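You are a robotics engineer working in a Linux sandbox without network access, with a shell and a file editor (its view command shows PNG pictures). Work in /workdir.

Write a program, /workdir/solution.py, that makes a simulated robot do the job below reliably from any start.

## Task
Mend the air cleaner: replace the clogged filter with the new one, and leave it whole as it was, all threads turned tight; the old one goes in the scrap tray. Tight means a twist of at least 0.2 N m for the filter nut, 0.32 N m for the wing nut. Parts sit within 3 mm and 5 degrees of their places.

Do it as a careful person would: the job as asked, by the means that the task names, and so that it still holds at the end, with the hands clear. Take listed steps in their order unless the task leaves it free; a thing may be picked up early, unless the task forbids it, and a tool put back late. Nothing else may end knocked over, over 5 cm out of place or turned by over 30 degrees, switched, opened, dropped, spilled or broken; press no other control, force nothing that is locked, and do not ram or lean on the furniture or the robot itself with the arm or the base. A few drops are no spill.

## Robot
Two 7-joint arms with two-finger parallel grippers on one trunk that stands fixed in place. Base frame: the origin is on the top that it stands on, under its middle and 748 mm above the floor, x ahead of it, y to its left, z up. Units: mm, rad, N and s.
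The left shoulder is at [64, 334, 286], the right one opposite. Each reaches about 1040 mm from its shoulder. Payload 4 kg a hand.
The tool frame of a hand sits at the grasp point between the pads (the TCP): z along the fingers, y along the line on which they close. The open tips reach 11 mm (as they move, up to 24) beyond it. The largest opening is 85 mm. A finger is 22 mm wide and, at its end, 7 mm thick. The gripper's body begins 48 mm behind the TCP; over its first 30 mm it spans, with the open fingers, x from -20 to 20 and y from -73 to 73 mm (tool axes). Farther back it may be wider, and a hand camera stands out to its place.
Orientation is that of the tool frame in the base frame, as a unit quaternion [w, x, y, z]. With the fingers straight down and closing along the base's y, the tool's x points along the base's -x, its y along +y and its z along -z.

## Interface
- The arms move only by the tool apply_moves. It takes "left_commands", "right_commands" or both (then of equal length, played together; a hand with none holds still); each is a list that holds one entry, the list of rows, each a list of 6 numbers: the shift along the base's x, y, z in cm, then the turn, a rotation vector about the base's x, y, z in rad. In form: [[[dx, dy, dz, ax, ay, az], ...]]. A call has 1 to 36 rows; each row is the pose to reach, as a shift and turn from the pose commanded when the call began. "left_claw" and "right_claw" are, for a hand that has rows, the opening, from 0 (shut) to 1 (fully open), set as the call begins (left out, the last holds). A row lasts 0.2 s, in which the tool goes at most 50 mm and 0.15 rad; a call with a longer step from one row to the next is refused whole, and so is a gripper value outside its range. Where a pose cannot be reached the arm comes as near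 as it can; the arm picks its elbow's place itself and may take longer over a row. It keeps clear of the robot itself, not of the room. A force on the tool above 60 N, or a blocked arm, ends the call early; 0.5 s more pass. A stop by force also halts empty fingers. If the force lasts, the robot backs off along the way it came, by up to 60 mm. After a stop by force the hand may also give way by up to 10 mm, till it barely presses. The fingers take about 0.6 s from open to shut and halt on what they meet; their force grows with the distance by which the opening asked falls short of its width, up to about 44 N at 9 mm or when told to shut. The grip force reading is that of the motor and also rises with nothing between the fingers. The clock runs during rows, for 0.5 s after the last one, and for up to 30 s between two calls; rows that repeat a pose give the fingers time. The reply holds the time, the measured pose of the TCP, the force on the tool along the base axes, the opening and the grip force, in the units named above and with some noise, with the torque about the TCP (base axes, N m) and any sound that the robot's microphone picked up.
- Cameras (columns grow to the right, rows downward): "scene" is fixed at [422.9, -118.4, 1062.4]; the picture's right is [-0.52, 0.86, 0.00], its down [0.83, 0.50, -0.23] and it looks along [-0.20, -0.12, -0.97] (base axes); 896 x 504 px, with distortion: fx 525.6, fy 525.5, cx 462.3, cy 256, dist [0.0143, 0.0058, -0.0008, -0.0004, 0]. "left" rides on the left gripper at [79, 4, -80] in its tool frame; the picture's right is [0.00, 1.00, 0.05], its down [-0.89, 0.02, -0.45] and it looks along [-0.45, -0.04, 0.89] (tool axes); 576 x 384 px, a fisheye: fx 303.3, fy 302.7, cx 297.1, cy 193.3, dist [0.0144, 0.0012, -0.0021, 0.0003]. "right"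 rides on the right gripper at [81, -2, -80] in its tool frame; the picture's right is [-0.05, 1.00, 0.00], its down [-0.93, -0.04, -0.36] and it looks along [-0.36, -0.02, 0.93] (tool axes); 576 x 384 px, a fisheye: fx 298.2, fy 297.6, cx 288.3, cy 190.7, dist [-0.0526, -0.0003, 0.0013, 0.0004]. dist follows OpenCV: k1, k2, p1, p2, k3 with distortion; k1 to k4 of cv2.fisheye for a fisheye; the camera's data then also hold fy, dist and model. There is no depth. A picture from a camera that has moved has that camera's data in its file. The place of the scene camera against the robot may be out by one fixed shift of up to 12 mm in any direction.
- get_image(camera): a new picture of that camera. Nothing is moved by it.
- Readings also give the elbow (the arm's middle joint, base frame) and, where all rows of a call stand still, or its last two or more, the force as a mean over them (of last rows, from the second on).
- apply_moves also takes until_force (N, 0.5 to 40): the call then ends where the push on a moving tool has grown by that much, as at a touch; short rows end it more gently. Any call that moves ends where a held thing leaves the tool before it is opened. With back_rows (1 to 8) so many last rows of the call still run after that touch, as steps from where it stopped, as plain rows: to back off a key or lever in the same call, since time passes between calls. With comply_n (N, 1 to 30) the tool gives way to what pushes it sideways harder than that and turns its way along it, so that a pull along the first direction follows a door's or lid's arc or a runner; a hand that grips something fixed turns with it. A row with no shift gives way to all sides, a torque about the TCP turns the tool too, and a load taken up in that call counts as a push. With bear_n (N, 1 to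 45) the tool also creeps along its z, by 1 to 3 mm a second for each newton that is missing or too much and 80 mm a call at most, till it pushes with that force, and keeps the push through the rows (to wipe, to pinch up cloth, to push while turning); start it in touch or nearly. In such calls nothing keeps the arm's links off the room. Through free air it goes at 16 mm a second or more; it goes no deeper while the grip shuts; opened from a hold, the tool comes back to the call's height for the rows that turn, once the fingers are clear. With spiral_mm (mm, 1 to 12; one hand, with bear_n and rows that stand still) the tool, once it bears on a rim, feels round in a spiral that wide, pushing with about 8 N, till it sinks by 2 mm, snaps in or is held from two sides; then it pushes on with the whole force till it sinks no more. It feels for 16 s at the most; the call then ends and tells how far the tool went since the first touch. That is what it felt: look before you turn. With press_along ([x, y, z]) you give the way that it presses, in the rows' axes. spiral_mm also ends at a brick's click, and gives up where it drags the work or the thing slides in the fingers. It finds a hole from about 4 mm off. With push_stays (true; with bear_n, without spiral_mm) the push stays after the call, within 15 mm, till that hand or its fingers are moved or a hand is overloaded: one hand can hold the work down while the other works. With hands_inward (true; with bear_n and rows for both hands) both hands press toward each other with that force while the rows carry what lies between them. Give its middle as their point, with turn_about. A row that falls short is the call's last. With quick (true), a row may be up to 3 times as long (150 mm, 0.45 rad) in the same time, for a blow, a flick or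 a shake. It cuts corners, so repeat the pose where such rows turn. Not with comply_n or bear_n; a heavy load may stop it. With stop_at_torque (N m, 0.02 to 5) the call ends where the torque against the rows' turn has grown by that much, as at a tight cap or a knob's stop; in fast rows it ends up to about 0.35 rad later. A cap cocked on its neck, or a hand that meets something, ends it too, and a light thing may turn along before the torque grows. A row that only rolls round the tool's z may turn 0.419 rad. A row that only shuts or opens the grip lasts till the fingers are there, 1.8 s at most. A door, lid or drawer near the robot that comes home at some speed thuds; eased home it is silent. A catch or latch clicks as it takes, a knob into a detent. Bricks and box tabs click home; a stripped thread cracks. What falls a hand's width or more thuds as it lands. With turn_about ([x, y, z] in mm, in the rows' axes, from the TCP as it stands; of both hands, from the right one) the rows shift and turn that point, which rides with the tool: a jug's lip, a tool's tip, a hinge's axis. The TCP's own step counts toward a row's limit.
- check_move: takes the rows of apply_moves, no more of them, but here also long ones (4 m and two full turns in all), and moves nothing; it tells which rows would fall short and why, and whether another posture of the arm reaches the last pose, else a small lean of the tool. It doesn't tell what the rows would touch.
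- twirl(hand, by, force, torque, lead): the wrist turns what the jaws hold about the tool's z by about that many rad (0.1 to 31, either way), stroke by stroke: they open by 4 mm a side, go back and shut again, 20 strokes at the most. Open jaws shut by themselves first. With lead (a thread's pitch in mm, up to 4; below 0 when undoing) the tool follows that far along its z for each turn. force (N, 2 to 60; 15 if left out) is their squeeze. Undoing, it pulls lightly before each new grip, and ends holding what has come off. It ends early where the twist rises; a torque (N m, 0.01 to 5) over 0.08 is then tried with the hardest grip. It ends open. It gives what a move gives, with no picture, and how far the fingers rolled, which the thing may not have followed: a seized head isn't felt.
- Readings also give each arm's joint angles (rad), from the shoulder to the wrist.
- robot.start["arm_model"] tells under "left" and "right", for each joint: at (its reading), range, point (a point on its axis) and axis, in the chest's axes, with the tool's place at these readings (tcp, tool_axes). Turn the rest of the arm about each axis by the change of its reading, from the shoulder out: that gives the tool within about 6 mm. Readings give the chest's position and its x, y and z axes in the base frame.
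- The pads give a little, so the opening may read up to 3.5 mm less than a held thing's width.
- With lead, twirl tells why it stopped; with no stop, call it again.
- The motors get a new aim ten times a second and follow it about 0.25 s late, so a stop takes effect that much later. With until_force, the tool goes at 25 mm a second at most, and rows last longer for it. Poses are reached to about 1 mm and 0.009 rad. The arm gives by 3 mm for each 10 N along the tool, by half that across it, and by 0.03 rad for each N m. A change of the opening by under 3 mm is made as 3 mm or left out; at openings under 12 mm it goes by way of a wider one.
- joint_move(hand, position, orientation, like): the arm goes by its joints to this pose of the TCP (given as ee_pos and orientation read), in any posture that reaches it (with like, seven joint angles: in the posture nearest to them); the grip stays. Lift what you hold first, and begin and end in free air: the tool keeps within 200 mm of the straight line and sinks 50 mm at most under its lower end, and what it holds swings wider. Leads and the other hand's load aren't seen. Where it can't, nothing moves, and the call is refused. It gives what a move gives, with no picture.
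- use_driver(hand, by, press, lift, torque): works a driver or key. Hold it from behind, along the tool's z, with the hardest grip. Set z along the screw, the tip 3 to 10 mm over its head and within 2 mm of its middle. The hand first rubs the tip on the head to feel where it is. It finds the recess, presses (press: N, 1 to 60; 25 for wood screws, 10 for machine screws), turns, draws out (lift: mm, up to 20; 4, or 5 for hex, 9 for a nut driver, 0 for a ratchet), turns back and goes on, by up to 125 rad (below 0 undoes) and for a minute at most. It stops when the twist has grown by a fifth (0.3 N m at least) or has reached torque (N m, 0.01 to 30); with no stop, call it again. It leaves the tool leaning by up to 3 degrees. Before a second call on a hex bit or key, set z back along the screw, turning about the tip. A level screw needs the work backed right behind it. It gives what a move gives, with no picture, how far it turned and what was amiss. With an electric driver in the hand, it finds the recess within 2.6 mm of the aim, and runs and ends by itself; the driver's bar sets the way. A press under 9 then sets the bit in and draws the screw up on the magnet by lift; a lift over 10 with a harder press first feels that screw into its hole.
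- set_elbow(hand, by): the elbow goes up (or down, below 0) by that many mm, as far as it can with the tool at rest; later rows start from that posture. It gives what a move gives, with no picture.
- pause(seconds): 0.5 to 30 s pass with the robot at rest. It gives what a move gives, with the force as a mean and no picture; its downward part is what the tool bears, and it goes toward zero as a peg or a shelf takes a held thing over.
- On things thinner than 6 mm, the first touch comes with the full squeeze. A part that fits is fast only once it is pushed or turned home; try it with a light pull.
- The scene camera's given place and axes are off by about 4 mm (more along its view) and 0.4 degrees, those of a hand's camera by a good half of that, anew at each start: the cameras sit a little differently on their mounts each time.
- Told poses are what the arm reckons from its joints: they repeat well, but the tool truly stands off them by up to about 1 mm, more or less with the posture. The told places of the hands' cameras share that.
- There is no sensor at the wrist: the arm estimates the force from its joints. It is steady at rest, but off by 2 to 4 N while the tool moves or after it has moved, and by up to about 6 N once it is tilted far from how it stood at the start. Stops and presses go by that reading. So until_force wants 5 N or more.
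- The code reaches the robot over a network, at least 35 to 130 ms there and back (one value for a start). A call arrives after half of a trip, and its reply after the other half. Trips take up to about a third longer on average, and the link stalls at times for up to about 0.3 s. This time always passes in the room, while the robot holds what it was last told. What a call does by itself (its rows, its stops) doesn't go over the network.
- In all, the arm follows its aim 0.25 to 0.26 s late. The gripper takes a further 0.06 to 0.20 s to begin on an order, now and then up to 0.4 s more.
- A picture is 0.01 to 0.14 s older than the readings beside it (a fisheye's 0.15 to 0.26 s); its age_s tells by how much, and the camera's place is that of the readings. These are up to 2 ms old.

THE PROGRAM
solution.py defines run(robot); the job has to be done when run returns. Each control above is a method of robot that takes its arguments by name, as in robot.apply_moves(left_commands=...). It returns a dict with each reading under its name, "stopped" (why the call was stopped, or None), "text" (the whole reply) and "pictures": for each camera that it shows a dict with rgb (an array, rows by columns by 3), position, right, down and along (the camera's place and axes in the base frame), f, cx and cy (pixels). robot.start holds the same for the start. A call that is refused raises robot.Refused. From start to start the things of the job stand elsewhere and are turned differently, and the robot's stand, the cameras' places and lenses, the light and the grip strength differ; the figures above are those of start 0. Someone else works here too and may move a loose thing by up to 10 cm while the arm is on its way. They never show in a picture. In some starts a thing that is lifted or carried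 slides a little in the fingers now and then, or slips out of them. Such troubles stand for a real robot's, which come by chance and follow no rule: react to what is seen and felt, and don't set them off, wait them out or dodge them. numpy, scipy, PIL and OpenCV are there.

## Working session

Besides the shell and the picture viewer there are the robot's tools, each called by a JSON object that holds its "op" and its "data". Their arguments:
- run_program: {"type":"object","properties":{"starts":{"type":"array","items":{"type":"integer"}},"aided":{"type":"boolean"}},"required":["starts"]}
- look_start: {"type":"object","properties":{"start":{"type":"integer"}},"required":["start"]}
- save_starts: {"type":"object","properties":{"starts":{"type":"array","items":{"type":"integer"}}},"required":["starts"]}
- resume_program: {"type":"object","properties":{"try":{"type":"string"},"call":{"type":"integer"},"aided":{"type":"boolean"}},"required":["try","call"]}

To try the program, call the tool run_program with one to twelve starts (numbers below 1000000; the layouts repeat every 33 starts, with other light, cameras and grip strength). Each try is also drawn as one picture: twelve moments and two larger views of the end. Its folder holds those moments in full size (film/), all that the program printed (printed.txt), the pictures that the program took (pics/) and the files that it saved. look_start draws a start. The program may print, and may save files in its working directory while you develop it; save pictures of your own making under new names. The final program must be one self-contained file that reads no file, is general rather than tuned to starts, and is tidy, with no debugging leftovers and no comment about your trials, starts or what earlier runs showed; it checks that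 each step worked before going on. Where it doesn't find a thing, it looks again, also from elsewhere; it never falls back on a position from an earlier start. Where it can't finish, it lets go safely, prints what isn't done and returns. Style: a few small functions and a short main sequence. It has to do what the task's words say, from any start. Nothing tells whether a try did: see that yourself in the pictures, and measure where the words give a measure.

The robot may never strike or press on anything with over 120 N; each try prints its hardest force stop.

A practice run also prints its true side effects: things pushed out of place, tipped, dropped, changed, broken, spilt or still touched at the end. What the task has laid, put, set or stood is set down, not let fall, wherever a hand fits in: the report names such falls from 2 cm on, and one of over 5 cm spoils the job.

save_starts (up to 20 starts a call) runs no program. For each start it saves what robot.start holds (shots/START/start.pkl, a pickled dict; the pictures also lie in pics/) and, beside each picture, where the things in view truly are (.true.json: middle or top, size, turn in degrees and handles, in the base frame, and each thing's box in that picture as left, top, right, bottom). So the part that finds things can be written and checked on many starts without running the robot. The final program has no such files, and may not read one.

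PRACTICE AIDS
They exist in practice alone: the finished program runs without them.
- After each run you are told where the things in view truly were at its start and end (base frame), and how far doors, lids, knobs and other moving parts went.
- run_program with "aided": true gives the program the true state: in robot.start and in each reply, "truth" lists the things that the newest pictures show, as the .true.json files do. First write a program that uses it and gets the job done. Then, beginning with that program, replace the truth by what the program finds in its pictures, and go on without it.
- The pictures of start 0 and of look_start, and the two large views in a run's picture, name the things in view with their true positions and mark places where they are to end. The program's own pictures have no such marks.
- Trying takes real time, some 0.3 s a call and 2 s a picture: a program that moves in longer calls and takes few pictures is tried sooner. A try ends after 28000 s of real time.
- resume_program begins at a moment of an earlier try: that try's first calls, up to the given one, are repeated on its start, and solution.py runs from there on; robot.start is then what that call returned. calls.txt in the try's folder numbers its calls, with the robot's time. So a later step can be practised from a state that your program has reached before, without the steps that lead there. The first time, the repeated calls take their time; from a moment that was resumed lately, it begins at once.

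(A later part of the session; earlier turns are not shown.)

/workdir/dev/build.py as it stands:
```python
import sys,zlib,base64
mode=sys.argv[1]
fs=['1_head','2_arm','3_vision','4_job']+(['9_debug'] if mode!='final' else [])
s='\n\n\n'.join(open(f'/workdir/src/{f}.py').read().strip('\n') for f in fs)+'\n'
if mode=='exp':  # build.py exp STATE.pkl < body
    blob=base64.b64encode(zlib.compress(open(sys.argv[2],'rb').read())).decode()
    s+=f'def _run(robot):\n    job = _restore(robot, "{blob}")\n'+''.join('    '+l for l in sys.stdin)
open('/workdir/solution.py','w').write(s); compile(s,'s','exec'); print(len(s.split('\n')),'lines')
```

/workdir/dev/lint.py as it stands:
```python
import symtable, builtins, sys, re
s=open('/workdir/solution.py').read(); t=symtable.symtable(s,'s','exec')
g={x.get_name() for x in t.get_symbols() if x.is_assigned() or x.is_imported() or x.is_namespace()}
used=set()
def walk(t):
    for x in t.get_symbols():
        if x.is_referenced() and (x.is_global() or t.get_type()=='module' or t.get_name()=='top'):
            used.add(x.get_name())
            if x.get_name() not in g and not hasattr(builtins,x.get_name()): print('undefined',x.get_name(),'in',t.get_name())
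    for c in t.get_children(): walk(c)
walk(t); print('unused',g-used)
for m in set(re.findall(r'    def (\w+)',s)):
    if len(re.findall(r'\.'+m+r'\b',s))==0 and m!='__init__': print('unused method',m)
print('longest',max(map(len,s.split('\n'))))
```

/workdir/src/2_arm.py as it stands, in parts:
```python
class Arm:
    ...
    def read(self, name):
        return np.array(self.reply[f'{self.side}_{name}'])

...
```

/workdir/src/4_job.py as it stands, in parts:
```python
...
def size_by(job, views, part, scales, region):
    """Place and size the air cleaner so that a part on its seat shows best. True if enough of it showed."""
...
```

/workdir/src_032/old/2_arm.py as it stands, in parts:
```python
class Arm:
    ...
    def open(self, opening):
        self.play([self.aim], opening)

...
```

```bash
cd /workdir; cat src/3_vision.py
```

```text
def lathe(outline):
    """A round solid, as a stack of rings."""
    return [np.array([np.c_[radius * heading(np.arange(24) * np.pi / 12), np.full(24, z)] for radius, z in outline])]


def block_pair(half, inner, outer, *levels):
    """Two blocks opposite each other along y, as stacks of rings."""
    corners = np.array([(half, inner), (half, outer), (-half, outer), (-half, inner)])
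    return [np.array([np.c_[side * corners, np.full(4, z)] for z in levels]) for side in (1, -1)]


def mesh_edges(rings):
    """Short pieces of the edges of a stack of rings: middle, span, both faces' normals, weight, is-a-ring."""
    after = np.roll(rings, -1, 1)
    normals = np.cross(after[:-1] - rings[1:], after[1:] - rings[:-1])
    normals /= norm(normals, axis=-1, keepdims=True)
    cap = np.broadcast_to([0, 0, 1], normals[:1].shape)
    pieces = []
    for edges, is_ring in (([rings, after, np.r_[-cap, normals], np.r_[normals, cap]], True),
                           ([rings[:-1], rings[1:], normals, np.roll(normals, 1, 1)], False)):
        for start, end, one, other in np.stack(edges, 2).reshape(-1, 4, 3):
            count = int(norm(end - start) / np.ptp(rings) * 5) + 1
            span = (end - start) / count
            in_end_face = one[2] * other[2] > 0.99
            if is_ring or not in_end_face:
                pieces += [np.r_[start + span * (k + 0.5), span, one, other, 3 if in_end_face else 1, is_ring]
                           for k in range(count)]
    return pieces


class Part:
    """A loose thing: its shape and colour, and where it was last known to be."""

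    def __init__(self, name, colour, solids, waist=0, seat=0, tight=0, faint=0):
        self.name, self.colour, self.tight, self.winged = name, colour, tight, len(solids) > 1
        self.faint = faint  # the share of its edges that a close look misses when it is upside down
        self.edges = np.float32([piece for solid in solids for piece in mesh_edges(solid)])
        self.nominal = np.array([*self.edges[:, 1:3].max(0), waist, seat])
        self.edges[:, 2] -= self.nominal[1] / 2
        self.pose = np.zeros(6)
        self.on_stud = self.lost = False
        self.missed = []    # places at which it has been missed since it was last held
        self.resize(1.0)

    def resize(self, scale):
        """Set the measures; the waist is the width gripped, the seat the foot's height on the stud."""
        self.scale = scale
        self.radius, self.height, self.waist, self.seat = self.nominal * scale
        self.grip = max(self.height + 4, 26)                         # height of the TCP over the foot
        self.flank = self.waist / 2 if self.winged else self.radius  # height of the axis when it lies

    def width(self, at):
        """The width gripped in a pose: a fallen wing nut is taken across its wings."""
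        return 2 * self.radius if self.winged and at[4] else self.waist

    def grip_pose(self, at, yaw, lean):
        """The pose of a hand that holds the part, near its upper end, as it rests in a pose."""
        if at[4] == LYING:
            xy = at[:2] + (0 if self.tight else self.height / 2 - 8) * heading(at[3])
            z, floor = at[2] + 11, at[2] - self.flank
        else:
            xy, floor = at[:2], at[2] - self.height / 2
            z = floor + self.grip
        z = max(z, floor + tip_depth(self.width(at), lean) + 1)
        return np.array([*xy + 17 * np.sin(lean) * heading(yaw), z, yaw, lean])

    def points(self):
        return self.pose[:3] + Rotation.from_euler('ZYZ', self.pose[3:]).apply(self.edges[:, :3] * self.scale)

    def cylinder(self):
        points = self.points()
        return *self.pose[:2], norm(points[:, :2] - self.pose[:2], axis=1).max(), points[:, 2].max()

    def odds(self):
        """It is likelier near the place where it was first missed, and less likely at the later ones."""
        return -(sum(np.clip(distances(xy) - 150, 0, 450) / 1500 for xy in self.missed[:1])
                 + sum(0.2 * within(xy, 30) for xy in self.missed[1:]))

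    def rests(self):
        """Upright, upside down and on its side: for each, the rows (height of the middle, yaw, tilt, roll)."""
        yaws = np.arange(24) * np.pi / 12
        ends = [[(self.height / 2, yaw, tilt, 0) for yaw in yaws[:12 if self.winged else 1]] for tilt in (0, np.pi)]
        rolls = (-0.27, 0.27) if self.winged else (0,)
        return ends + [[(self.flank, yaw, LYING, roll) for yaw in yaws for roll in rolls]]


def is_red(pixels, bench, fingers):
    return (pixels.red > max(0.5, bench.red + 0.25)) & (pixels.yellow < pixels.red - 0.1)


def is_orange(pixels, bench, fingers):
    return (pixels.red > bench.red + 0.13) & (pixels.yellow > 0) | is_brass(pixels, bench, fingers)


def is_brass(pixels, bench, fingers):
    return (pixels.yellow > bench.yellow + 0.1) & (pixels.yellow > pixels.red - 0.05)


def is_black(pixels, bench, fingers):
    greenish = (pixels.yellow - fingers.yellow) - 3 * (pixels.red - fingers.red) > 0.36
    return (pixels.light < bench.light - 0.35) & (pixels.red < 0.3) & (pixels.yellow < 0.3) & ~greenish


def is_dull(pixels, bench, fingers):
    return (pixels.light < bench.light + 0.1) & (abs(pixels.red - 0.2) < 0.3)


def is_blue(pixels, bench, fingers):
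    blue = -pixels.red - pixels.yellow
    return (pixels.red < fingers.red - 0.22) & (blue > max(0.2, 0.3 * np.percentile(blue, 99.8)))


def resembles(tones, tone):
    return norm((tones - tone) / [0.1, 0.16, 0.6], axis=-1) < 1


class View:
    """A picture of a hand camera. The first one, taken from high up, tells the bench's tone for the later ones."""

    def __init__(self, picture, bench_tone=None):
        self.picture = picture
        self.eye = np.float32(picture['position'])
        self.axes = np.float32([picture['right'], picture['down'], picture['along']])
        red, green, blue = cv2.split(np.log(cv2.GaussianBlur(np.float32(picture['rgb']), (0, 0), 1) + 8))
        self.tones = np.dstack([red - green, green - blue, red])
        if bench_tone is None:
            middle = self.plan(self.tones, 0)[BENCH_MIDDLE]
            samples = np.r_[middle[middle[:, :2].sum(1) > 0.15], middle[::100]]
        else:
            above_fingers = self.tones[:240:8, ::8]
            samples = np.r_[above_fingers[resembles(above_fingers, bench_tone)], [bench_tone]]
        self.bench_tone = np.median(samples, 0)
        bottom = self.tones[250::4, 60:-60:4].reshape(-1, 3)
        self.finger_tone = np.median(bottom[bottom[:, 2] <= np.percentile(bottom[:, 2], 30)], 0)
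        self.fields = {}

    def project(self, points):
        x, y, z = np.moveaxis(np.float32(points - self.eye) @ self.axes.T, -1, 0)
        off_axis = np.hypot(x, y) + 1e-6
        angle = np.arctan2(off_axis, z)
        bent = angle / off_axis * np.polyval(np.float32([*self.picture['dist'][::-1], 1]), angle ** 2)
        return np.stack([x * bent * self.picture['f'] + self.picture['cx'],
                         y * bent * self.picture['fy'] + self.picture['cy']], -1, dtype=np.float32)

    def plan(self, image, z):
        """The image laid onto BENCH_GRID at a height; zero where the camera does not see."""
        points = np.dstack([BENCH_GRID, np.full(BENCH_GRID.shape[:2], z)])
        return cv2.remap(np.float32(image), self.project(points), None, cv2.INTER_LINEAR)

    def coloured(self, part):
        """The pixels that could belong to the part."""
        return np.uint8(part.colour(Tone(*cv2.split(self.tones)), Tone(*self.bench_tone), Tone(*self.finger_tone)))

    def edges(self, part, blur):
        """Directions of the edges beside the part's colour, as vectors of twice their angle."""
        blur = max(1, round(blur * self.picture['f'] / max(self.eye[2] - part.pose[2], 100)))
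        if (part, blur) not in self.fields:
            soft = cv2.GaussianBlur(np.log(np.float32(self.picture['rgb']) + 25), (0, 0), blur)
            down, right = np.gradient(soft, axis=(0, 1))
            doubled = ((right + 1j * down) ** 2).sum(-1)
            doubled /= abs(doubled) + (0.05 / blur ** 0.7) ** 2
            doubled *= cv2.dilate(self.coloured(part), np.ones((2 * blur + 5,) * 2))
            self.fields[part, blur] = np.float32(np.dstack([doubled.real, doubled.imag]))
        return self.fields[part, blur]

    def match(self, part, poses, blur):
        """For each pose of the part, the share of its visible edges that the picture shows."""
        turns = np.float32(Rotation.from_euler('ZYZ', poses[:, 3:]).as_matrix())
        points, spans = part.edges[:, :3] * part.scale, part.edges[:, 3:6] * part.scale
        eyes = np.einsum('ni,nij->nj', self.eye - poses[:, :3], turns)
        one, other = (eyes @ normals.T > (points * normals).sum(1)
                      for normals in (part.edges[:, 6:9], part.edges[:, 9:12]))
        weights = ((one != other) | (one & (part.edges[:, 13] > 0))) * part.edges[:, 12]
        used = weights.any(0)
        start, end = (self.project((points + spans * half)[used] @ turns.transpose(0, 2, 1) + poses[:, None, :3])
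                      for half in (-0.05, 0.05))
        u, v = np.moveaxis(end - start, -1, 0)
        length = np.hypot(u, v) + 1e-6
        seen = cv2.remap(self.edges(part, blur), (start + end) / 2, None, cv2.INTER_LINEAR)
        along = (seen[..., 0] * (v * v - u * u) - seen[..., 1] * 2 * u * v) / length
        return (along * weights[:, used]).sum(1) / (length * weights[:, used]).sum(1)

    def bare_bench(self):
        """The cells of BENCH_GRID that show the bench's own smooth colour."""
        tones = self.plan(self.tones, 0)
        smooth = norm(np.gradient(tones[..., 2] - tones[..., :2].sum(-1)), axis=0) < 0.12
        bare = ndimage.median_filter(resembles(tones, self.bench_tone), 5) & smooth
        patches = ndimage.label(ndimage.binary_opening(bare, iterations=2))[0]
        bare = (patches > 0) & (np.bincount(patches[BENCH_MIDDLE], minlength=patches.max() + 1)[patches] > 200)
        stains = ndimage.label(~bare)[0]
        return bare | (np.bincount(stains.ravel())[stains] < 70)


def scores(views, part, poses, blur):
    """How well each pose of the part agrees with the two views that show it best."""
    batches = np.array_split(poses, len(poses) // 400 + 1)
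    each = [np.concatenate([view.match(part, batch, blur) for batch in batches]) for view in views]
    return np.sort(each, axis=0)[-2:].mean(0)


def refine(views, part, poses, free, odds):
    """Climb from the likeliest poses along the free coordinates; returns the best sighting."""
    moves = np.diag([1, 1, 1, *[1 / part.radius] * 3])[free]
    moves = np.r_[np.zeros((1, 6)), moves, -moves]
    for count, step, blur in ((100, 2, 2), (30, 1, 1), (12, 0.4, 0.5), (6, 0.15, 0.5)):
        poses = poses[np.argsort(-scores(views, part, poses, blur) - value_at(odds, poses))[:count]]
        for _ in range(2 * len(free)):
            tried = poses[:, None] + step * moves
            score = scores(views, part, tried.reshape(-1, 6), blur).reshape(len(poses), -1)
            poses = tried[np.arange(len(poses)), score.argmax(1)]
    return likeliest(map(Sighting, score.max(1) + value_at(odds, poses), score.max(1), poses))


def fit(views, part, odds, floor, rests):
    """The best sighting of the part resting on the floor. Each cell has a height and odds, -1 where it cannot be."""
    size = 2 * int(part.radius / CELL) + 1
    plans = [view.plan(view.coloured(part), floor + part.height / 2) for view in views]
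    inner, outer = (np.sort(ndimage.uniform_filter(plans, (1, k, k)), axis=0)[-2:].min(0) for k in (size, 2 * size + 1))
    cells = (odds > -1) & (inner > 0.08)
    odds = odds + ndimage.maximum_filter(np.maximum(inner - 1.7 * outer, 0), 3)  # a patch of its colour and size
    places = np.c_[BENCH_GRID[cells], floor[cells], np.zeros((cells.sum(), 3))]
    sightings = [Sighting(0, 0, part.pose)]
    for rest in rests if cells.any() else []:
        poses = (places[:, None] + np.pad(rest, ((0, 0), (2, 0)))).reshape(-1, 6)
        allowance = {0: 0, LYING: -0.08, np.pi: part.faint * (len(views) == 1) - 0.02}[poses[0, 4]]
        sightings.append(refine(views, part, poses, [0, 1, 3] if len(rest) > 1 else [0, 1], odds + allowance))
    return likeliest(sightings)


def find_tray(views, tray, bench):
    """The tray is the largest patch of blue. True if it was seen."""
    blue = np.sort([view.plan(view.coloured(tray), bench + 25) for view in views], axis=0)[-2:].min(0) > 0.5
    patches = ndimage.label(ndimage.binary_fill_holes(ndimage.binary_closing(blue, iterations=2)))[0]
    counts = np.bincount(patches.ravel(), minlength=2)[1:]
    if counts.max() * CELL ** 2 < 6000:
        return False
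    tray.pose[:3] = *cv2.minAreaRect(np.float32(BENCH_GRID[patches == counts.argmax() + 1]))[0], bench + 18
    return True


def camera_error(view, hand):
    """How far from their true place the pads of the open hand appear."""
    pads = Part('finger pads', lambda pixels, *_: pixels.light > 0, block_pair(*OPEN_PADS))
    pads.pose = np.r_[drawn_back(hand, 10), 0]
    shifts = np.mgrid[-12:13:2, -12:13:2, -16:17:4].reshape(3, -1).T
    poses = pads.pose + np.pad(shifts, ((0, 0), (0, 3)))
    return refine([view], pads, poses, [0, 1, 2], np.zeros((1, 1))).pose[:3] - pads.pose[:3]
```

```bash
cd /workdir; sed -n 1,420p src/4_job.py
```

```text
class Job:
    """The arms, the parts, and what has been learned about the bench."""

    def __init__(self, robot):
        self.arms = [Arm(robot, 'left'), Arm(robot, 'right')]
        self.wing_nut = Part('wing nut', is_black, lathe(HUB) + block_pair(*WINGS), waist=17.6, seat=142, tight=0.32)
        self.cover = Part('filter cover', is_red, lathe(COVER), waist=45, seat=48)
        self.nut = Part('filter nut', is_brass, lathe(NUT), waist=26.2, seat=108, tight=0.2, faint=0.12)
        self.old = Part('clogged filter', is_dull, lathe(FILTER), waist=56, seat=48)
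        self.new = Part('new filter', is_orange, lathe(FILTER), waist=56, seat=48)
        self.tray = Part('scrap tray', is_blue, lathe(TRAY))
        self.parts = [self.wing_nut, self.cover, self.nut, self.old, self.new]
        for part in self.parts:
            part.on_stud = part is not self.new
        self.bench = 0.0                               # z of the bench
        self.scale = 1.0                               # size of this air cleaner against the nominal one
        self.stud = np.zeros(2)                        # x, y of the stud
        self.main = None                               # the arm that works at the stud
        self.stroke = None                             # yaws between which that hand rolls there
        self.bare = np.ones_like(BENCH_MIDDLE)         # cells of BENCH_GRID that are free of fixed things
        self.beyond = np.zeros(self.bare.shape)        # how deep each cell lies in what stands ahead of the cleaner
        self.relay = None                              # a place kept free for passing a part between the hands
        self.failures = 0                              # of the present step
        self.troubles = Trouble, robot.Refused
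        self.random = np.random.default_rng(0)

    def resize(self, scale):
        self.scale = scale
        for part in self.parts:
            part.resize(scale)

    @property
    def stud_tip(self):
        return self.bench + STUD_HEIGHT * self.scale

    @property
    def cruise(self):
        return self.stud_tip + 60

    def at_stud(self, z, yaw):
        return np.r_[self.stud, z, yaw, 0]

    def seated(self, part):
        """The height of the TCP when it holds the part on its seat."""
        return self.bench + part.seat + part.grip

    def doubt(self, count):
        """Noise for merits, so that a step that failed is tried another way."""
        return self.random.normal(0, 2 * self.failures, count)

    def standing(self, but):
        """What stands on the bench, as upright cylinders: x, y, radius, top."""
        loose = [part.cylinder() for part in self.parts + [self.tray]
                 if part is not but and not part.on_stud and not part.lost]
        columns = [(*arm.foot, 61, ROBOT_HEIGHT) for arm in self.arms]
        return np.array(loose + columns + TRUNK + [(*self.stud, self.cover.radius, self.stud_tip)])

    def obstacles(self, but):
        """Those cylinders and, as thin ones, all unknown things, taken to rise steeply from their edges."""
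        low = np.minimum(STEEP * ndimage.distance_transform_edt(~self.bare) * CELL, STUD_HEIGHT)
        tall = np.minimum(STEEP * ndimage.maximum_filter1d(self.beyond, 21), TALLEST)
        unknown = np.dstack([BENCH_GRID, 0 * low, self.bench + np.maximum(low, tall)])[::2, ::2]
        return np.r_[unknown[~self.bare[::2, ::2]], self.standing(but)]


# ---------------------------------------------------------------- planning

def gaps(pose, discs, obstacles):
    """For each disc that rides on the hand and each obstacle near: the gap beside it, the disc's z, its top."""
    points = pose[:3] + attitude(*pose[3:]).apply(discs[:, :3])
    near = obstacles[norm(obstacles[:, :2] - pose[:2], axis=1) < 160 + 250 * abs(pose[4]) + obstacles[:, 2]]
    beside = cdist(points[:, :2], near[:, :2]) - discs[:, 3:] - near[:, 2]
    return beside, points[:, 2:] - discs[:, 3:] * abs(np.sin(pose[4])), near[:, 3]


def safe_height(job, arm, pose, obstacles):
    """The least z at which the hand and its load are well clear of everything round a pose."""
    discs = np.r_[HAND, np.pad(arm.cargo[::5], ((0, 0), (0, 1)))] if arm.load else HAND
    beside, heights, tops = gaps(pose, discs, obstacles)
    below = np.where((beside < 25) & (tops < ROBOT_HEIGHT), tops, job.bench).max(1, initial=job.bench + 15)
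    return pose[2] + (below + 12 - heights[:, 0]).max()


def merit(job, arm, pose, obstacles):
    """How well the hand fits into a pose: above zero if it is clear and not cramped, -inf if out of reach."""
    twist = abs(pose[3] - arm.bearing(pose))
    if twist > 2.3 or not (arm.reaches(pose) and arm.reaches(at_height(pose, job.cruise))):
        return -np.inf
    beside, heights, tops = gaps(pose, HAND, obstacles)
    gap = np.maximum(beside, heights - tops).min(initial=20)
    cramp = max(CRAMPED - norm(drawn_back(pose, TOOL_LENGTH)[:2] - arm.foot), 0)
    ease = gap - 3 * twist - 10 * abs(pose[4]) - cramp / 5
    return 22 + ease - 100 * (gap < 2) - 45 * (cramp > 0)


def holds(job, part, at, ways, obstacles):
    """The holds within reach on a part that rests in a pose, for some ways (arm, lean, end lean)."""
    for arm, lean, end_lean in ways:
        twists = TWISTS
        if part.winged or at[4] == LYING:
            turns = [0] if at[4] == LYING and lean != end_lean else [0, np.pi] if at[4] else [np.pi / 2, -np.pi / 2]
            twists = wrap(at[3] - arm.bearing(at) + np.array(turns))
        for yaw in arm.bearing(at) + twists:
            pose = part.grip_pose(at, yaw, lean)
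            hold = Hold(merit(job, arm, pose, obstacles), arm, pose, end_lean)
            if np.isfinite(hold.merit):
                yield hold


def ways_forward(job, at, wish):
    """The ways to hold a part that bring it nearer to being upright in the wished (arm, lean)."""
    return [(arm, *TURN_OVER) for arm in job.arms] if at[4] else [(*wish, wish[1])]


def best_hold(job, part, at, wish):
    """A hold that is a way forward if one fits in, else the best by which the part can be moved."""
    forward = ways_forward(job, at, wish)
    ways = forward + [(arm, lean, lean) for arm in job.arms for lean in LEANS]
    found = list(holds(job, part, at, ways, job.obstacles(part)))
    if not found:
        raise Trouble(f'no hand can get to the {part.name} or to its place')
    merits = [hold.merit + 40 * ((hold.arm, hold.pose[4], hold.end_lean) in forward) for hold in found]
    return found[np.argmax(merits + job.doubt(len(found)))]


def free_places(job, part, spare_relay):
    """Clear places on the bench, the roomiest and handiest first."""
    room = ndimage.distance_transform_edt(job.bare) * CELL
    for x, y, radius, top in job.standing(part):
        room = np.minimum(room, distances([x, y]) - radius - 10 - top / 15)
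    merits = np.minimum(room - part.radius, 50) - norm((BENCH_GRID - [230, job.stud[1]]) * [0.2, 0.06], axis=-1)
    usable = (room > part.radius + 10) & (BENCH_GRID[..., 0] > 0) & (BENCH_GRID % 15 == 0).all(-1)
    if spare_relay and job.failures < 3:
        merits -= np.maximum(part.radius + 100 - distances(job.relay), 0)
        usable &= ~within(job.relay, part.radius + 60)
    return BENCH_GRID[usable][np.argsort(job.doubt(usable.sum()) - merits[usable])]


def placement(job, arm, xy, floor, obstacles):
    """The best way to set the arm's load down at xy: merit, the hand's pose, and the pose the part then has."""
    part, lean = arm.load, arm.hold.end_lean
    points = attitude(0, lean).apply(arm.cargo)
    low, high = points.min(0), points.max(0)
    z = floor + max(-low[2], tip_depth(arm.read('grip_width'), lean))
    poses = [np.array([*xy - (low[0] + high[0]) / 2 * heading(yaw), z, yaw, lean]) for yaw in arm.bearing(xy) + TWISTS]
    merits = [merit(job, arm, pose, obstacles) for pose in poses]
    pose = poses[np.argmax(merits)]
    if lean == arm.hold.pose[4]:
        yaw, tilt = part.pose[3] + pose[3] - arm.hold.pose[3], part.pose[4]
    else:
        yaw, tilt = pose[3], part.pose[4] - LYING
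    return max(merits), pose, np.r_[xy, floor + (high[2] - low[2]) / 2, yaw, tilt, 0]


# ---------------------------------------------------------------- moving about

def lifted(job, arm, route, obstacles):
    """Two paths along a route that clear everything: one high up, one no higher than need be."""
    heights = ndimage.maximum_filter1d([safe_height(job, arm, pose, obstacles) for pose in route], 3)
    end = at_height(route[-1], max(route[-1, 2], heights[-1]))
    low = ndimage.grey_closing(heights, 5)
    high = np.maximum(low, np.maximum(route[:, 2], job.cruise))
    return [np.array([arm.aim, *map(at_height, route, levels), end]) for levels in (high, low)]


def travel(job, arm, pose, hover=0, **options):
    """Move to a place over a pose, by a way that the arm can follow on into that pose. A load is kept low."""
    arm.parked = False
    if job.failures or not arm.load:
        arm.unwind()
    obstacles = job.obstacles(arm.load)
    high, low = zip(*[lifted(job, arm, route, obstacles) for route in arm.routes(at_height(pose, pose[2] + hover))])
    for paths in (low, high) if arm.load else (high, low):
        for k in np.argsort([path[:, 2].mean() + 2 * k for k, path in enumerate(paths)]):
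            if arm.count_reachable([*paths[k], pose]) > len(paths[k]):
                return arm.play(spaced(paths[k], 20 if paths is low or pose[2] < job.cruise else 35), **options)
    arm.barred.append(pose)
    raise Trouble(f'the {arm.side} arm has no way to where it has to go')


def park(job, arm):
    if not arm.parked:
        travel(job, arm, np.array([200, 700 * arm.outward, 400, 1.2 * arm.outward, 0]))
        arm.parked = True


def go(job, arm, pose, **options):
    """Travel, with the other arm out of the way."""
    for other in job.arms:
        if other is not arm:
            park(job, other)
    travel(job, arm, pose, **options)


# ---------------------------------------------------------------- finding things

def fit_on_seat(job, views, part, region):
    part.pose[2] = job.bench + part.seat
    return fit(views, part, region - 1.0, np.full(region.shape, part.pose[2]), part.rests()[:1])


def size_by(job, views, part, scales, region):
    """Place and size the air cleaner so that a part on its seat shows best. True if enough of it showed."""
    sightings = {}
    for scale in scales:
        job.resize(scale)
        sightings[scale] = fit_on_seat(job, views, part, region)
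    job.resize(max(scales, key=lambda scale: sightings[scale].merit))
    job.stud = sightings[job.scale].pose[:2]
    return sightings[job.scale].score > 0.33


def sight(job, views, part, region):
    """The best sighting of a loose part in a region; it is less likely to be among the fixed things."""
    for other in job.parts:
        if other is not part and not other.on_stud and not other.lost:
            region = region & ~within(other.pose, other.radius)
    stud = within(job.stud, 15)
    odds = np.where(region & (job.beyond < 25), part.odds() - 0.35 * ~(job.bare | stud), -1)
    floor = np.where(stud, part.seat + THREAD * (part.tight > 0), TRAY_FLOOR * within(job.tray.pose, 55))
    return fit(views, part, odds, job.bench + floor, part.rests())


def believe(job, part, sighting, least=0.42):
    """Take the part to be where it was sighted, if enough of it showed. True if so."""
    part.lost = sighting.score < least
    if not part.lost:
        part.pose, part.on_stud = sighting.pose, norm(sighting.pose[:2] - job.stud) < 10
    return not part.lost


def look_closely(job, arm, part):
    return believe(job, part, sight(job, [arm.look()], part, within(part.pose, 30 + part.radius)))


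def overlook(job, xy):
    """A picture of a place from well above it, by the hand that is better placed."""
    xy = np.array([np.clip(xy[0], 200, 340), xy[1]])
    arm = min(job.arms, key=lambda arm: abs(norm(xy - arm.foot) - 430) + 120 * arm.parked)
    xy = arm.foot + np.clip(norm(xy - arm.foot), 320, 600) * heading(arm.bearing(xy))
    go(job, arm, np.r_[xy, job.cruise + 40, 0, 0])
    return arm.look()


def look_round(job, place):
    """Pairs of pictures and the regions they show, first round a place, then all over the bench."""
    first = place[:2] + [40, 0]
    for xy in [first, *sorted(LOOKOUTS, key=lambda xy: norm(xy - first))]:
        yield [overlook(job, xy + [0, side]) for side in (-45, 45)], within(xy, 320)


def search(job, part):
    """Look for a loose part until a sighting is convincing, or take the best of all."""
    part.missed.append(part.pose.copy())
    if len(part.missed) > TRIES:
        raise Trouble(f'the search for the {part.name} is given up')
    sightings = []
    for views, region in look_round(job, part.missed[0]):
        sightings.append(sight(job, views, part, region))
        if sightings[-1].merit > 0.62 and sightings[-1].score > 0.4:
            break
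    if not believe(job, part, likeliest(sightings), least=0.3):
        raise Trouble(f'the {part.name} was not found')


def search_tray(job):
    if not any(find_tray(views, job.tray, job.bench) for views, _ in look_round(job, job.tray.pose)):
        raise Trouble('the scrap tray was not found')


def recognise(job, views):
    """Find the air cleaner, its rough size, the tray and the new filter. True if all were seen."""
    return (size_by(job, views, job.cover, (0.88, 0.94, 1.0, 1.07), BENCH_GRID[..., 0] > 0)
            and find_tray(views, job.tray, job.bench)
            and believe(job, job.new, sight(job, views, job.new, ~within(job.stud, 60))))


def map_bench(job, views):
    job.bare = np.sum([view.bare_bench() for view in views], 0) >= 2
    job.bare |= within(job.new.pose, 50) | within(job.tray.pose, 100)
    x = BENCH_GRID[..., 0]
    job.beyond = x - np.maximum.accumulate(np.where(job.bare | (x < job.stud[0] + 90), x, x.min()))


def survey(job):
    """Look over the bench with both hands, map it, and choose the arm that works at the stud."""
    views = []
    for arm in sorted(job.arms, key=lambda arm: -arm.aim[1] * arm.outward):
        travel(job, arm, np.array([300, 420 * arm.outward, 400, 0, 0]))
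        views.append(arm.look())
    for arm in job.arms:
        go(job, arm, np.array([300, 130 * arm.outward, 400, 0, 0]))
        views.append(arm.look())
    if not recognise(job, views) and not recognise(job, views + [overlook(job, xy) for xy in LOOKOUTS]):
        raise Trouble('the air cleaner, the tray or the new filter was not found')
    map_bench(job, views)
    job.main = min(job.arms, key=lambda arm: abs(norm(job.stud - arm.foot) - 470))


def feel_bench(job):
    """Choose a place that both hands can get to, and feel the bench's height there."""
    obstacles = job.obstacles(None)
    for least, xy in product(COMFORTS, free_places(job, job.old, spare_relay=False)):
        at = np.r_[xy, job.bench + job.old.height / 2, 0, 0, 0]
        fitting = {arm: [hold for hold in holds(job, job.old, at, [(arm, 0, 0)], obstacles) if hold.merit > least]
                   for arm in job.arms}
        if all(fitting.values()):
            pose = max(fitting[job.main], key=lambda hold: hold.merit).pose
            go(job, job.main, at_height(pose, job.cruise), opening=0)
            job.relay, job.bench = xy, job.main.feel_top(0, 25)
            return
    raise Trouble('there is no free place on the bench')


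def roll_limit(job, step):
    """How far the hand over the stud can roll one way, with room to spare between its camera and the robot."""
    yaws = step * np.arange(34)
    places = job.stud + (7 + job.failures) * heading(yaws)
    counts = [job.main.count_reachable([np.r_[xy, z, yaw, 0] for xy, yaw in zip(places, yaws)])
              for z in (job.seated(job.nut), job.seated(job.wing_nut), job.cruise)]
    return step * (min(counts) - 1.5)


def find_stroke(job):
    """Find the half turn over the stud, or as much of it as there is room for, that strains the arm least."""
    low, high = roll_limit(job, -0.1), roll_limit(job, 0.1)
    length = min(np.pi, high - low)
    if length < 1.6:
        raise Trouble('the hand has no room to turn the nuts')
    slack = min(0.2, (high - low - length) / 2)
    first = np.clip(job.main.bearing(job.stud) - length / 2, low + slack, high - length - slack)
    job.stroke = first, first + length
    return job.stroke


def look_at_stud(job, yaw):
    job.main.line(job.at_stud(job.cruise, yaw))
    return job.main.look()


def find_wing_nut(job, views):
    """The wing nut's place on the stud, and the yaw in the stroke at which the fingers fit beside its wings."""
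    middle = np.mean(job.stroke)
    _, shown, poses = zip(*[fit_on_seat(job, [view], job.wing_nut, within(job.stud, 12)) for view in views])
    if min(shown) < 0.3:
        raise Trouble('the wing nut was not seen on the stud')
    return np.mean(poses, 0)[:2], np.clip(middle + wrap(poses[-1][3] + np.pi / 2 - middle, np.pi), *job.stroke)


def measure_cleaner(job):
    """Find the stud's place by looking from both sides, and the cleaner's size by touch."""
    arm = job.main
    go(job, arm, job.at_stud(job.cruise, 0), opening=85)
    views = [look_at_stud(job, yaw) for yaw in find_stroke(job)]
    size_by(job, views, job.wing_nut, np.arange(0.86, 1.15, 0.02), within(job.stud, 25))
    job.stud, beside_wings = find_wing_nut(job, views)
    arm.line(job.at_stud(job.cruise, beside_wings), wait=3, opening=28)
    growth = (arm.feel_top(job.bench + job.wing_nut.seat, 35) - job.bench) / job.wing_nut.seat
    if abs(growth - 1) > 0.1:
        raise Trouble('the cover was not felt where it was seen')
    job.resize(job.scale * growth)
    job.stud, _ = find_wing_nut(job, views)


# ---------------------------------------------------------------- taking and setting down

def unscrew(job, part):
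    """Turn the held nut off stroke by stroke."""
    arm, (first, last), z = job.main, job.stroke, job.main.aim[2]
    for _ in range(STROKES):
        z = min(z + PITCH * (last - arm.aim[3]) / (2 * np.pi), job.seated(part) + THREAD)
        arm.line(job.at_stud(z, last), rate=0.3)
        if arm.load_is_free():
            return
        arm.regrasp(part, job.at_stud(z, first))
    raise Trouble(f'the {part.name} does not come off')


def take_off(job, part):
    """Take the uppermost part off the stud."""
    arm = job.main
    go(job, arm, job.at_stud(job.cruise, 0))
    yaw = find_stroke(job)[0] if part.tight else 0
    if part.winged:
        _, yaw = find_wing_nut(job, [look_at_stud(job, 0)])
    arm.align(job.at_stud(job.cruise, yaw), opening=opening_for(part.waist))
    arm.to_height(job.seated(part) + 30)
    if arm.touch(job.seated(part)) and arm.aim[2] > job.seated(part) + 3:
        raise Trouble(f'the fingers do not get round the {part.name}')
    part.pose[4] = 0
    arm.grasp(part)
    if part.tight:
        unscrew(job, part)
    part.pose = np.r_[job.stud, arm.pose[2] - part.grip + part.height / 2, arm.aim[3] + np.pi / 2, 0, 0]
    arm.carry(Hold(0, arm, np.r_[arm.aim[:4], 0], 0))
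    arm.to_height(job.stud_tip + part.grip + 12, step=10)
    return arm


def approach(job, part, wish):
    """Bring a hand over a loose part and look. Returns the hold on it, or None if it is not as it was."""
    tilt, plan = part.pose[4], best_hold(job, part, part.pose, wish)
    go(job, plan.arm, plan.pose, hover=HOVER, opening=85)
    if plan.arm.touch(plan.pose[2] + HOVER):
        plan.arm.barred.append(plan.pose)
        raise Trouble(f'something is in the way to the {part.name}')
    if not look_closely(job, plan.arm, part) or part.pose[4] != tilt:
        return None
    found = holds(job, part, part.pose, [(plan.arm, plan.pose[4], plan.end_lean)], job.obstacles(part))
    return next((hold for hold in found if alike(hold.pose, plan.pose, 0.15)), None)


def pick(job, part, wish):
    """Take a part from wherever it is. Returns the arm that holds it."""
    for _ in range(TRIES):
        if part.lost:
            search(job, part)
        if part.on_stud:
            return take_off(job, part)
        hold = approach(job, part, wish)
```

```bash
cd /workdir; sed -n '421,$p' src/4_job.py
```

```text
        if hold:
            arm = hold.arm
            arm.align(hold.pose, opening=opening_for(part.width(part.pose)))
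            if arm.touch(hold.pose[2]):
                arm.to_height(arm.aim[2] + 3)
            if arm.aim[2] < hold.pose[2] + 10:
                arm.grasp(part)
                arm.carry(hold)
                return arm
    raise Trouble(f'the {part.name} could not be picked up')


def set_down(job, arm, pose, landing):
    """Lower the held part by touch, let go, and see that it is there."""
    part = arm.load
    go(job, arm, pose)
    if not arm.touch(pose[2] - 10) or arm.aim[2] > pose[2] + 20:
        job.bare &= ~within(pose, 30)
        raise Trouble(f'the {part.name} found no footing')
    part.pose = landing
    arm.release()
    if not look_closely(job, arm, part):
        search(job, part)


def stow(job, arm, wish, spare_relay=True):
    """Set the held part down at a clear place from which it can get on toward the wished hand."""
    part, obstacles = arm.load, job.obstacles(arm.load)
    for least, xy in product(COMFORTS, free_places(job, part, spare_relay)):
        fitness, pose, landing = placement(job, arm, xy, job.bench, obstacles)
        later = holds(job, part, landing, ways_forward(job, landing, wish), obstacles)
        if fitness > least and any(hold.merit > least for hold in later):
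            return set_down(job, arm, pose, landing)
    raise Trouble(f'there is no free place for the {part.name}')


def fetch(job, part, wish):
    """Get the part upright into the wished (arm, lean), setting it down in between if need be."""
    for _ in range(TRIES):
        arm = pick(job, part, wish)
        if not part.pose[4] and (arm, arm.hold.end_lean) == wish:
            return
        stow(job, arm, wish, spare_relay=False)
    raise Trouble(f'the {part.name} could not be got into the right hand')


def put_aside(job, part):
    """Take a part off the stud and stand it on the bench; one that fell there can stay for now."""
    if part.lost:
        search(job, part)
    if part.on_stud:
        stow(job, take_off(job, part), (job.main, 0))


def scrap(job, part):
    """Stand a part in the tray, and see that it is in it."""
    search_tray(job)
    if part.lost:
        search(job, part)
    if norm(part.pose[:2] - job.tray.pose[:2]) < 40 and not part.on_stud:
        return
    floor = job.bench + TRAY_FLOOR
    hold = best_hold(job, part, np.r_[job.tray.pose[:2], floor + part.height / 2, 0, 0, 0], (job.main, 0))
    fetch(job, part, (hold.arm, hold.end_lean))
    set_down(job, hold.arm, *placement(job, hold.arm, job.tray.pose[:2], floor, job.obstacles(part))[1:])
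    search_tray(job)
    if norm(part.pose[:2] - job.tray.pose[:2]) > 40:
        raise Trouble(f'the {part.name} is not in the tray')


# ---------------------------------------------------------------- assembling

def lower_onto_stud(job, part):
    """Lower the held part over the stud, feeling for the hole if it lands on something."""
    arm, seated = job.main, job.seated(part)
    go(job, arm, job.at_stud(seated, 0))
    arm.align(job.at_stud(seated, find_stroke(job)[1] if part.tight else 0))
    arm.touch(seated - 6)
    if arm.pose[2] > (job.stud_tip + part.grip - 2.2 if part.tight else seated + 4):
        arm.play([arm.aim] * 2, bear_n=8, spiral_mm=6)
    if arm.pose[2] > seated + 20:
        raise Trouble(f'the {part.name} does not go over the stud')


def start_thread(job, part):
    """Give the held nut its first half turn round the stud, pressing lightly, and feel that it holds."""
    arm, (x, y) = job.main, job.main.aim[:2] - job.stud
    turns = np.linspace(0, job.stroke[0] - arm.aim[3], 14)[1:]
    places = job.stud + np.hypot(x, y) * heading(np.arctan2(y, x) + turns)
    arm.play([np.r_[xy, arm.aim[2], arm.aim[3] + turn, 0] for xy, turn in zip(places, turns)], bear_n=5)
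    arm.to_height(arm.aim[2] + 2)
    if arm.load_is_free():
        part.on_stud = False
        raise Trouble(f'the {part.name} did not catch the thread')


def screw_down(job, part):
    """Run the nut down; where it drags, go on bit by bit until it keeps resisting, with more twist than is asked."""
    arm, (first, last) = job.main, job.stroke
    z, resistance, idle = job.seated(part) + 1.5, 0, []
    arm.align(job.at_stud(z, first), opening=opening_for(part.waist))
    for _ in range(STROKES):
        arm.regrasp(part, job.at_stud(z + PITCH / 2, last))
        idle.append(arm.read('ft_torque')[2])
        drags = resistance or arm.line(job.at_stud(z, first), rate=0.25, stop_at_torque=0.3)
        while drags and arm.aim[3] > first + 0.05:
            arm.line(arm.aim - [0, 0, 0, 0.12, 0])
            twist = arm.read('ft_torque')[2] - np.median(idle)
            resistance = max(0, resistance + twist - 0.75 * part.tight)
            if resistance > 1.6 and twist > part.tight + 0.15:
                return
    raise Trouble(f'the {part.name} does not get tight')


def put_on(job, part):
    """Put a part on the stud, turn it tight if it is a nut, and feel that it is down on its seat."""
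    arm, top = job.main, job.bench + part.seat + part.height
    put_aside(job, part)
    fetch(job, part, (arm, 0))
    lower_onto_stud(job, part)
    part.on_stud = True
    if part.tight:
        start_thread(job, part)
        screw_down(job, part)
    yaw = arm.aim[3]
    if part.winged and arm.read('grip_width') < 30:
        yaw = np.clip(yaw + np.copysign(np.pi / 2, np.mean(job.stroke) - yaw), *job.stroke)  # across the wings
    arm.release()
    arm.align(job.at_stud(top, yaw), opening=14)
    if abs(arm.feel_top(top, 15) - top) > 2.5:
        raise Trouble(f'the {part.name} is not down on its seat')


# ---------------------------------------------------------------- the job

def free_hands(job):
    """Put down what is held: at a clear place or, as a last resort, right where it is."""
    for arm in job.arms:
        part = arm.load
        if part and part.on_stud:
            arm.release()
        elif part and job.failures not in (TRIES // 2, TRIES - 1):
            stow(job, arm, (arm, 0))
        elif part:
            arm.touch(job.bench)
            arm.release()
            part.pose[:2], part.lost = arm.aim[:2], True


def withdraw(job):
    for arm in job.arms:
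        park(job, arm)


def attempt(job, step, *parts):
    """Do a step; after trouble, put down what is held and try again. True if it was done."""
    for job.failures in range(TRIES):
        try:
            free_hands(job)
            step(job, *parts)
            return True
        except job.troubles as trouble:
            print(f'{step.__name__}: {trouble}')
    return False


def run(robot):
    job = Job(robot)
    steps = [(survey,), (feel_bench,), (measure_cleaner,),
             (put_aside, job.wing_nut), (put_aside, job.cover), (put_aside, job.nut), (scrap, job.old),
             (put_on, job.new), (put_on, job.nut), (put_on, job.cover), (put_on, job.wing_nut)]
    while steps and attempt(job, *steps[0]):
        steps.pop(0)
    attempt(job, withdraw)
    for step, *parts in steps:
        print('Not done:', step.__name__.replace('_', ' '), *(f'the {part.name}' for part in parts))
```

```bash
cd /workdir/dev; cat stress.py; echo ------; cat plan3.py; tail -5 stress.out
```

```text
# stress.py MODE STRENGTH : vision regression on recorded views with added cast / blur / gain
import os; os.environ['OMP_NUM_THREADS']=os.environ['OPENBLAS_NUM_THREADS']='1'
from t26 import *
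from multiprocessing import Pool
cv2.setNumThreads(1)
MODE,K=sys.argv[1],float(sys.argv[2])
class Cam:
    def __init__(s,seed):
        r=np.random.default_rng(seed); s.gain=np.exp(K*(r.uniform(-.06,.06,3)+r.uniform(-.15,.15))); s.blur=K*r.uniform(0,.7); s.tone=None; s.err=[]
    def view(s,v):
        p=load(v['file']); rgb=np.float32(p['rgb'])*s.gain
        if s.blur>.2: rgb=cv2.GaussianBlur(rgb,(0,0),s.blur)
        p['rgb']=np.uint8(np.clip(rgb,0,255)); w=View(p,s.tone)
        if s.tone is None: s.tone=w.bench_tone
        R=Rotation.from_quat(np.roll(v['orientation'],-1)); e=R.as_euler('ZYX')
        if len(s.err)<4: s.err.append(R.inv().apply(camera_error(w,np.r_[v['ee_pos'],e[0],e[1]])))
        w.eye-=R.apply(np.median(s.err,0)); w.v=v; return w
def one(d):
    V=views(d); T=truth(num(d)%33); C={c:Cam([num(d),k]) for k,c in enumerate(('left','right'))}; get=lambda v:C[v['cam']].view(v)
    W=[get(v) for v in V[:4]]; job=Job(types.SimpleNamespace(start=start(num(d)%33),Refused=KeyError)); out=[]; name=d[-12:]
    bench=T['new filter']['foot_top_z'][0]; stud=np.array(T['filter cover']['centre'][:2]); scale=T['filter cover']['size'][2]/94
    L=[l for l in open(d+'/log.txt') if l.startswith('==')]
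    if MODE=='tray':
        n0=next((int(l.split()[1]) for l in L if ' scrap ' in l),1e9); n1=next((int(l.split()[1]) for l in L if 'put_on new' in l),0)
        O=[v for v in V if 'overlook' in v['where']]
        for k,ws in enumerate((W,[get(v) for v in O if v['n']>n0][:2] if len(O)<40 else [get(v) for v in [v for v in O if v['n']>n0][:2]],[get(v) for v in [v for v in O if v['n']<=n1][-2:]])):
            if not ws: continue
            ok=find_tray(ws,job.tray,bench if k else 0); t=ws[0].v['T'].get('cleaner scrap',T['cleaner scrap'])
            out.append((f'tray{k}',name,norm(job.tray.pose[:2]-t['top'][:2]) if ok else 999,1))
    if MODE=='survey':
        ok=recognise(job,W); map_bench(job,W)
        out+=[('stud',name,norm(job.stud-stud) if ok else 999,job.scale/scale),('new',name,norm(job.new.pose[:2]-T['new filter']['centre'][:2])+100*job.new.pose[4],job.bare[BENCH_MIDDLE].mean())]
        pickle.dump(dict(bare=job.bare,stud=job.stud,new=job.new.pose,tray=job.tray.pose),open(f'maps/{K}_{name}.pkl','wb'))
    if MODE=='stud':
        job.bench=float(re.search(r'bench=(\S+)',L[-1])[1]); job.stud=stud+[5,-4]; job.stroke=(-1,2); ws=[get(v) for v in [v for v in V if 'survey' not in v['where']][:2]]
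        size_by(job, ws, job.wing_nut, np.arange(0.86, 1.15, 0.02), within(job.stud, 25)); s0=job.scale
        try:
            job.stud,_=find_wing_nut(job,ws); job.resize(float(re.search(r'scale=(\S+)',L[-1])[1])); job.stud,_=find_wing_nut(job,ws); e=norm(job.stud-stud)
        except Trouble: e=999
        out+=[('stud',name,e,min(fit_on_seat(job,[w],job.wing_nut,within(job.stud,12)).score for w in ws)),('size',name,abs(s0/scale-1)*100,1)]
    if MODE in('close','far'):
        ns=sorted(int(f.split('_')[-1][:-4]) for f in glob.glob(d+'/state_*.pkl')); cnt={}
        for i,v in enumerate(V):
            if not v['T'] or ('closely' if MODE=='close' else 'overlook') not in v['where']: continue
            job=restore(name,max(n for n in ns if n<v['n'])); P={q.name:q for q in job.parts}
            for q in job.parts:
                if q.name in v['T']: q.pose[:3]=v['T'][q.name]['centre']; q.on_stud=norm(q.pose[:2]-stud)<10
            if MODE=='close':
                p=P[v['part']]; t=v['T'].get(p.name); cnt[p.name]=cnt.get(p.name,0)+1
                if not t or norm(np.array(t['centre'][:2])-v['ee_pos'][:2])>60 or (cnt[p.name]>2 and not t['tilt']): continue
                s=sight(job,[get(v)],p,within(p.pose,30+p.radius))
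                out.append((p.name,f"{name}:{v['n']}",norm(s.pose[:2]-t['centre'][:2])+100*(abs(np.degrees(s.pose[4])-t['tilt'])>30),s.score))
            else:
                cnt[0]=cnt.get(0,0)+1
                if cnt[0]%2 or cnt[0]>4: continue
                ws=[get(V[i-1]),get(v)]; xy=(np.array(V[i-1]['ee_pos'])+v['ee_pos'])/2
                for p in (job.wing_nut,job.nut):
                    t=v['T'].get(p.name)
                    if not t or p.on_stud or norm(p.pose[:2]-xy[:2])>260 or p.name not in V[i-1]['T']: continue
                    s=sight(job,ws,p,within(xy,320)); out.append((p.name,f"{name}:{v['n']}",norm(s.pose[:2]-t['centre'][:2]),s.merit))
    return out
with Pool(2) as P: R=sum(P.map(one,runs(sys.argv[3] if sys.argv[3:] else '024,026,029,030,031,032,033' if MODE=='close' and 0 else '024,026,030,031,032,033'),1),[])
for k in sorted({r[0] for r in R}):
    X=[r for r in R if r[0]==k]; print(MODE,K,k,len(X),'err',np.percentile([x[2] for x in X],[50,90,100]),'val',np.percentile([x[3] for x in X],[0,5,50]),[(x[1],round(float(x[2]),1),round(float(x[3]),2)) for x in sorted(X,key=lambda x:-x[2])[:3]])
------
# planner on recorded maps, with the scene shifted / mirrored against the robot and a loose thing moved
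import os; os.environ['OMP_NUM_THREADS']=os.environ['OPENBLAS_NUM_THREADS']='1'
import plan2; from plan2 import *
from multiprocessing import Pool
plan2.TRIES=4
def one(a):
    d,seed=a; r=np.random.default_rng([num(d),seed]); f=sorted(glob.glob(d+'/state_*.pkl'),key=lambda f:int(f.split('_')[-1][:-4]))[1]
    state=pickle.load(open(f,'rb')); job=Job(types.SimpleNamespace(start=start(num(d)%33),Refused=KeyError)); job.__dict__.update(state['job']); job.resize(truth(num(d)%33)['filter cover']['size'][2]/94)
    bare=np.unpackbits(state['bare'])[:job.bare.size].reshape(job.bare.shape)>0
    for p,(p.pose,p.on_stud,p.lost) in zip(job.parts+[job.tray],state['parts']): pass
    for _ in range(100):
        sh=r.integers(-1,2,2)*0 if not seed else r.integers([-8,-16],[9,17])
        R=np.array([(60,330,61),(60,-330,61),(0,0,55),(55,0,35)])
        if not seed or all((norm(R[:,:2]-xy[:2]-5*sh,axis=1)-R[:,2]>m).all() for xy,m in ((job.stud,65),(job.new.pose,45),(job.tray.pose,70))): break
    job.bare=np.roll(bare,sh,(0,1)); job.stud=job.stud+5*sh
    for p in (job.new,job.tray): p.pose[:2]+=5*sh
    x=BENCH_GRID[...,0]; job.beyond=x-np.maximum.accumulate(np.where(job.bare|(x<job.stud[0]+90),x,x.min()))
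    m=job.main=min(job.arms,key=lambda a:abs(norm(job.stud-a.foot)-470)); m.feel_top=lambda *a:0.
    G=vars(plan2); log=[]; G.update(im=np.zeros((9,9,3),np.uint8),LP=None,top=[0],clear=[999],out=[],print=lambda s:log.append(s))
    job.arms[0].aim=np.array([200,700,400,1.2,0]); job.arms[0].parked=True; job.arms[1].aim=np.array([300,-130,400,0,0.])
    def back(job,part):
        fetch(job,part,(m,0)); go(job,m,job.at_stud(job.seated(part),0)); m.load=None; part.on_stud=True
    t0=time.time(); ok=all(attempt(job,*s) for s in [(feel_bench,)]+[(put_aside,p) for p in job.parts[:3]]+[(scrap,job.old)]+[(back,p) for p in (job.new,job.nut,job.cover,job.wing_nut)])
    if not ok or log or any('/-' in o for o in G['out']): print(d[-12:],num(d)%33,seed,sh*5,ok,m.side[0],job.stud.round(),*G['out'],log[:2],round(time.time()-t0),flush=True)
    return ok
D=list({num(d)%33:d for d in runs('026,030,031,032,033')}.values()); print(len(D))
with Pool(2) as P: R=P.map(one,[(d,s) for s in map(int,sys.argv[1:]) for d in D],1)
print(sum(R),len(R))
    raise self._value
RuntimeError: sequence argument must have length equal to input rank
survey 0.0 new 72 err [2.91 5.05 9.15] val [0.65 0.68 0.77] [('024_start132', 9.2, 0.72), ('026_start165', 7.5, 0.71), ('024_start144', 7.4, 0.77)]
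survey 0.0 stud 72 err [ 2.67  5.04 10.34] val [0.93 0.94 0.99] [('031_start231', 10.3, 0.97), ('030_start198', 9.9, 0.97), ('030_start202', 5.9, 1.04)]
```

```bash
cd /workdir/dev; python - <<'E'
s=open('stress.py').read()
s=s.replace("        size_by(job, ws, job.wing_nut,","        if len(ws)<2: return out\n        size_by(job, ws, job.wing_nut,")
open('stress.py','w').write(s)
s=open('plan3.py').read()
s=s.replace("G.update(im=","G.update(job=job,im=")
open('plan3.py','w').write(s)
E
cd ..; python dev/build.py final; python dev/lint.py; python dev/build.py debug; sleep 500; grep -E '^(survey|close|far|stud)' dev/stress.out
```

```text
1146 lines
unused {'run'}
longest 120
1210 lines
survey 0.0 new 72 err [2.91 5.05 9.15] val [0.65 0.68 0.77] [('024_start132', 9.2, 0.72), ('026_start165', 7.5, 0.71), ('024_start144', 7.4, 0.77)]
survey 0.0 stud 72 err [ 2.67  5.04 10.34] val [0.93 0.94 0.99] [('031_start231', 10.3, 0.97), ('030_start198', 9.9, 0.97), ('030_start202', 5.9, 1.04)]
survey 1.0 new 72 err [2.96 5.01 8.84] val [0.65 0.68 0.77] [('024_start132', 8.8, 0.72), ('026_start165', 8.7, 0.71), ('024_start144', 7.6, 0.77)]
survey 1.0 stud 72 err [ 2.79  5.38 10.34] val [0.93 0.95 0.99] [('031_start231', 10.3, 0.97), ('030_start198', 9.9, 0.97), ('030_start202', 5.9, 1.04)]
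close 0.0 clogged filter 78 err [  0.69   1.46 115.45] val [0.52 0.66 0.78] [('024_start149:214', 115.5, 0.52), ('024_start149:207', 112.7, 0.54), ('030_start201:218', 1.7, 0.69)]
close 0.0 filter cover 79 err [0.75 1.42 1.75] val [0.44 0.53 0.59] [('026_start176:136', 1.8, 0.65), ('031_start231:394', 1.6, 0.59), ('031_start240:399', 1.6, 0.56)]
close 0.0 filter nut 78 err [  0.74   1.3  100.62] val [0.58 0.62 0.8 ] [('030_start221:266', 100.6, 0.58), ('030_start204:269', 1.6, 0.82), ('026_start192:175', 1.4, 0.83)]
close 0.0 new filter 64 err [0.63 1.28 1.86] val [0.66 0.7  0.78] [('026_start192:246', 1.9, 0.71), ('030_start221:238', 1.8, 0.7), ('031_start244:263', 1.6, 0.75)]
close 0.0 wing nut 80 err [0.85 1.45 2.04] val [0.5  0.55 0.61] [('026_start170:379', 2.0, 0.57), ('026_start170:112', 2.0, 0.62), ('026_start176:433', 1.8, 0.65)]
```

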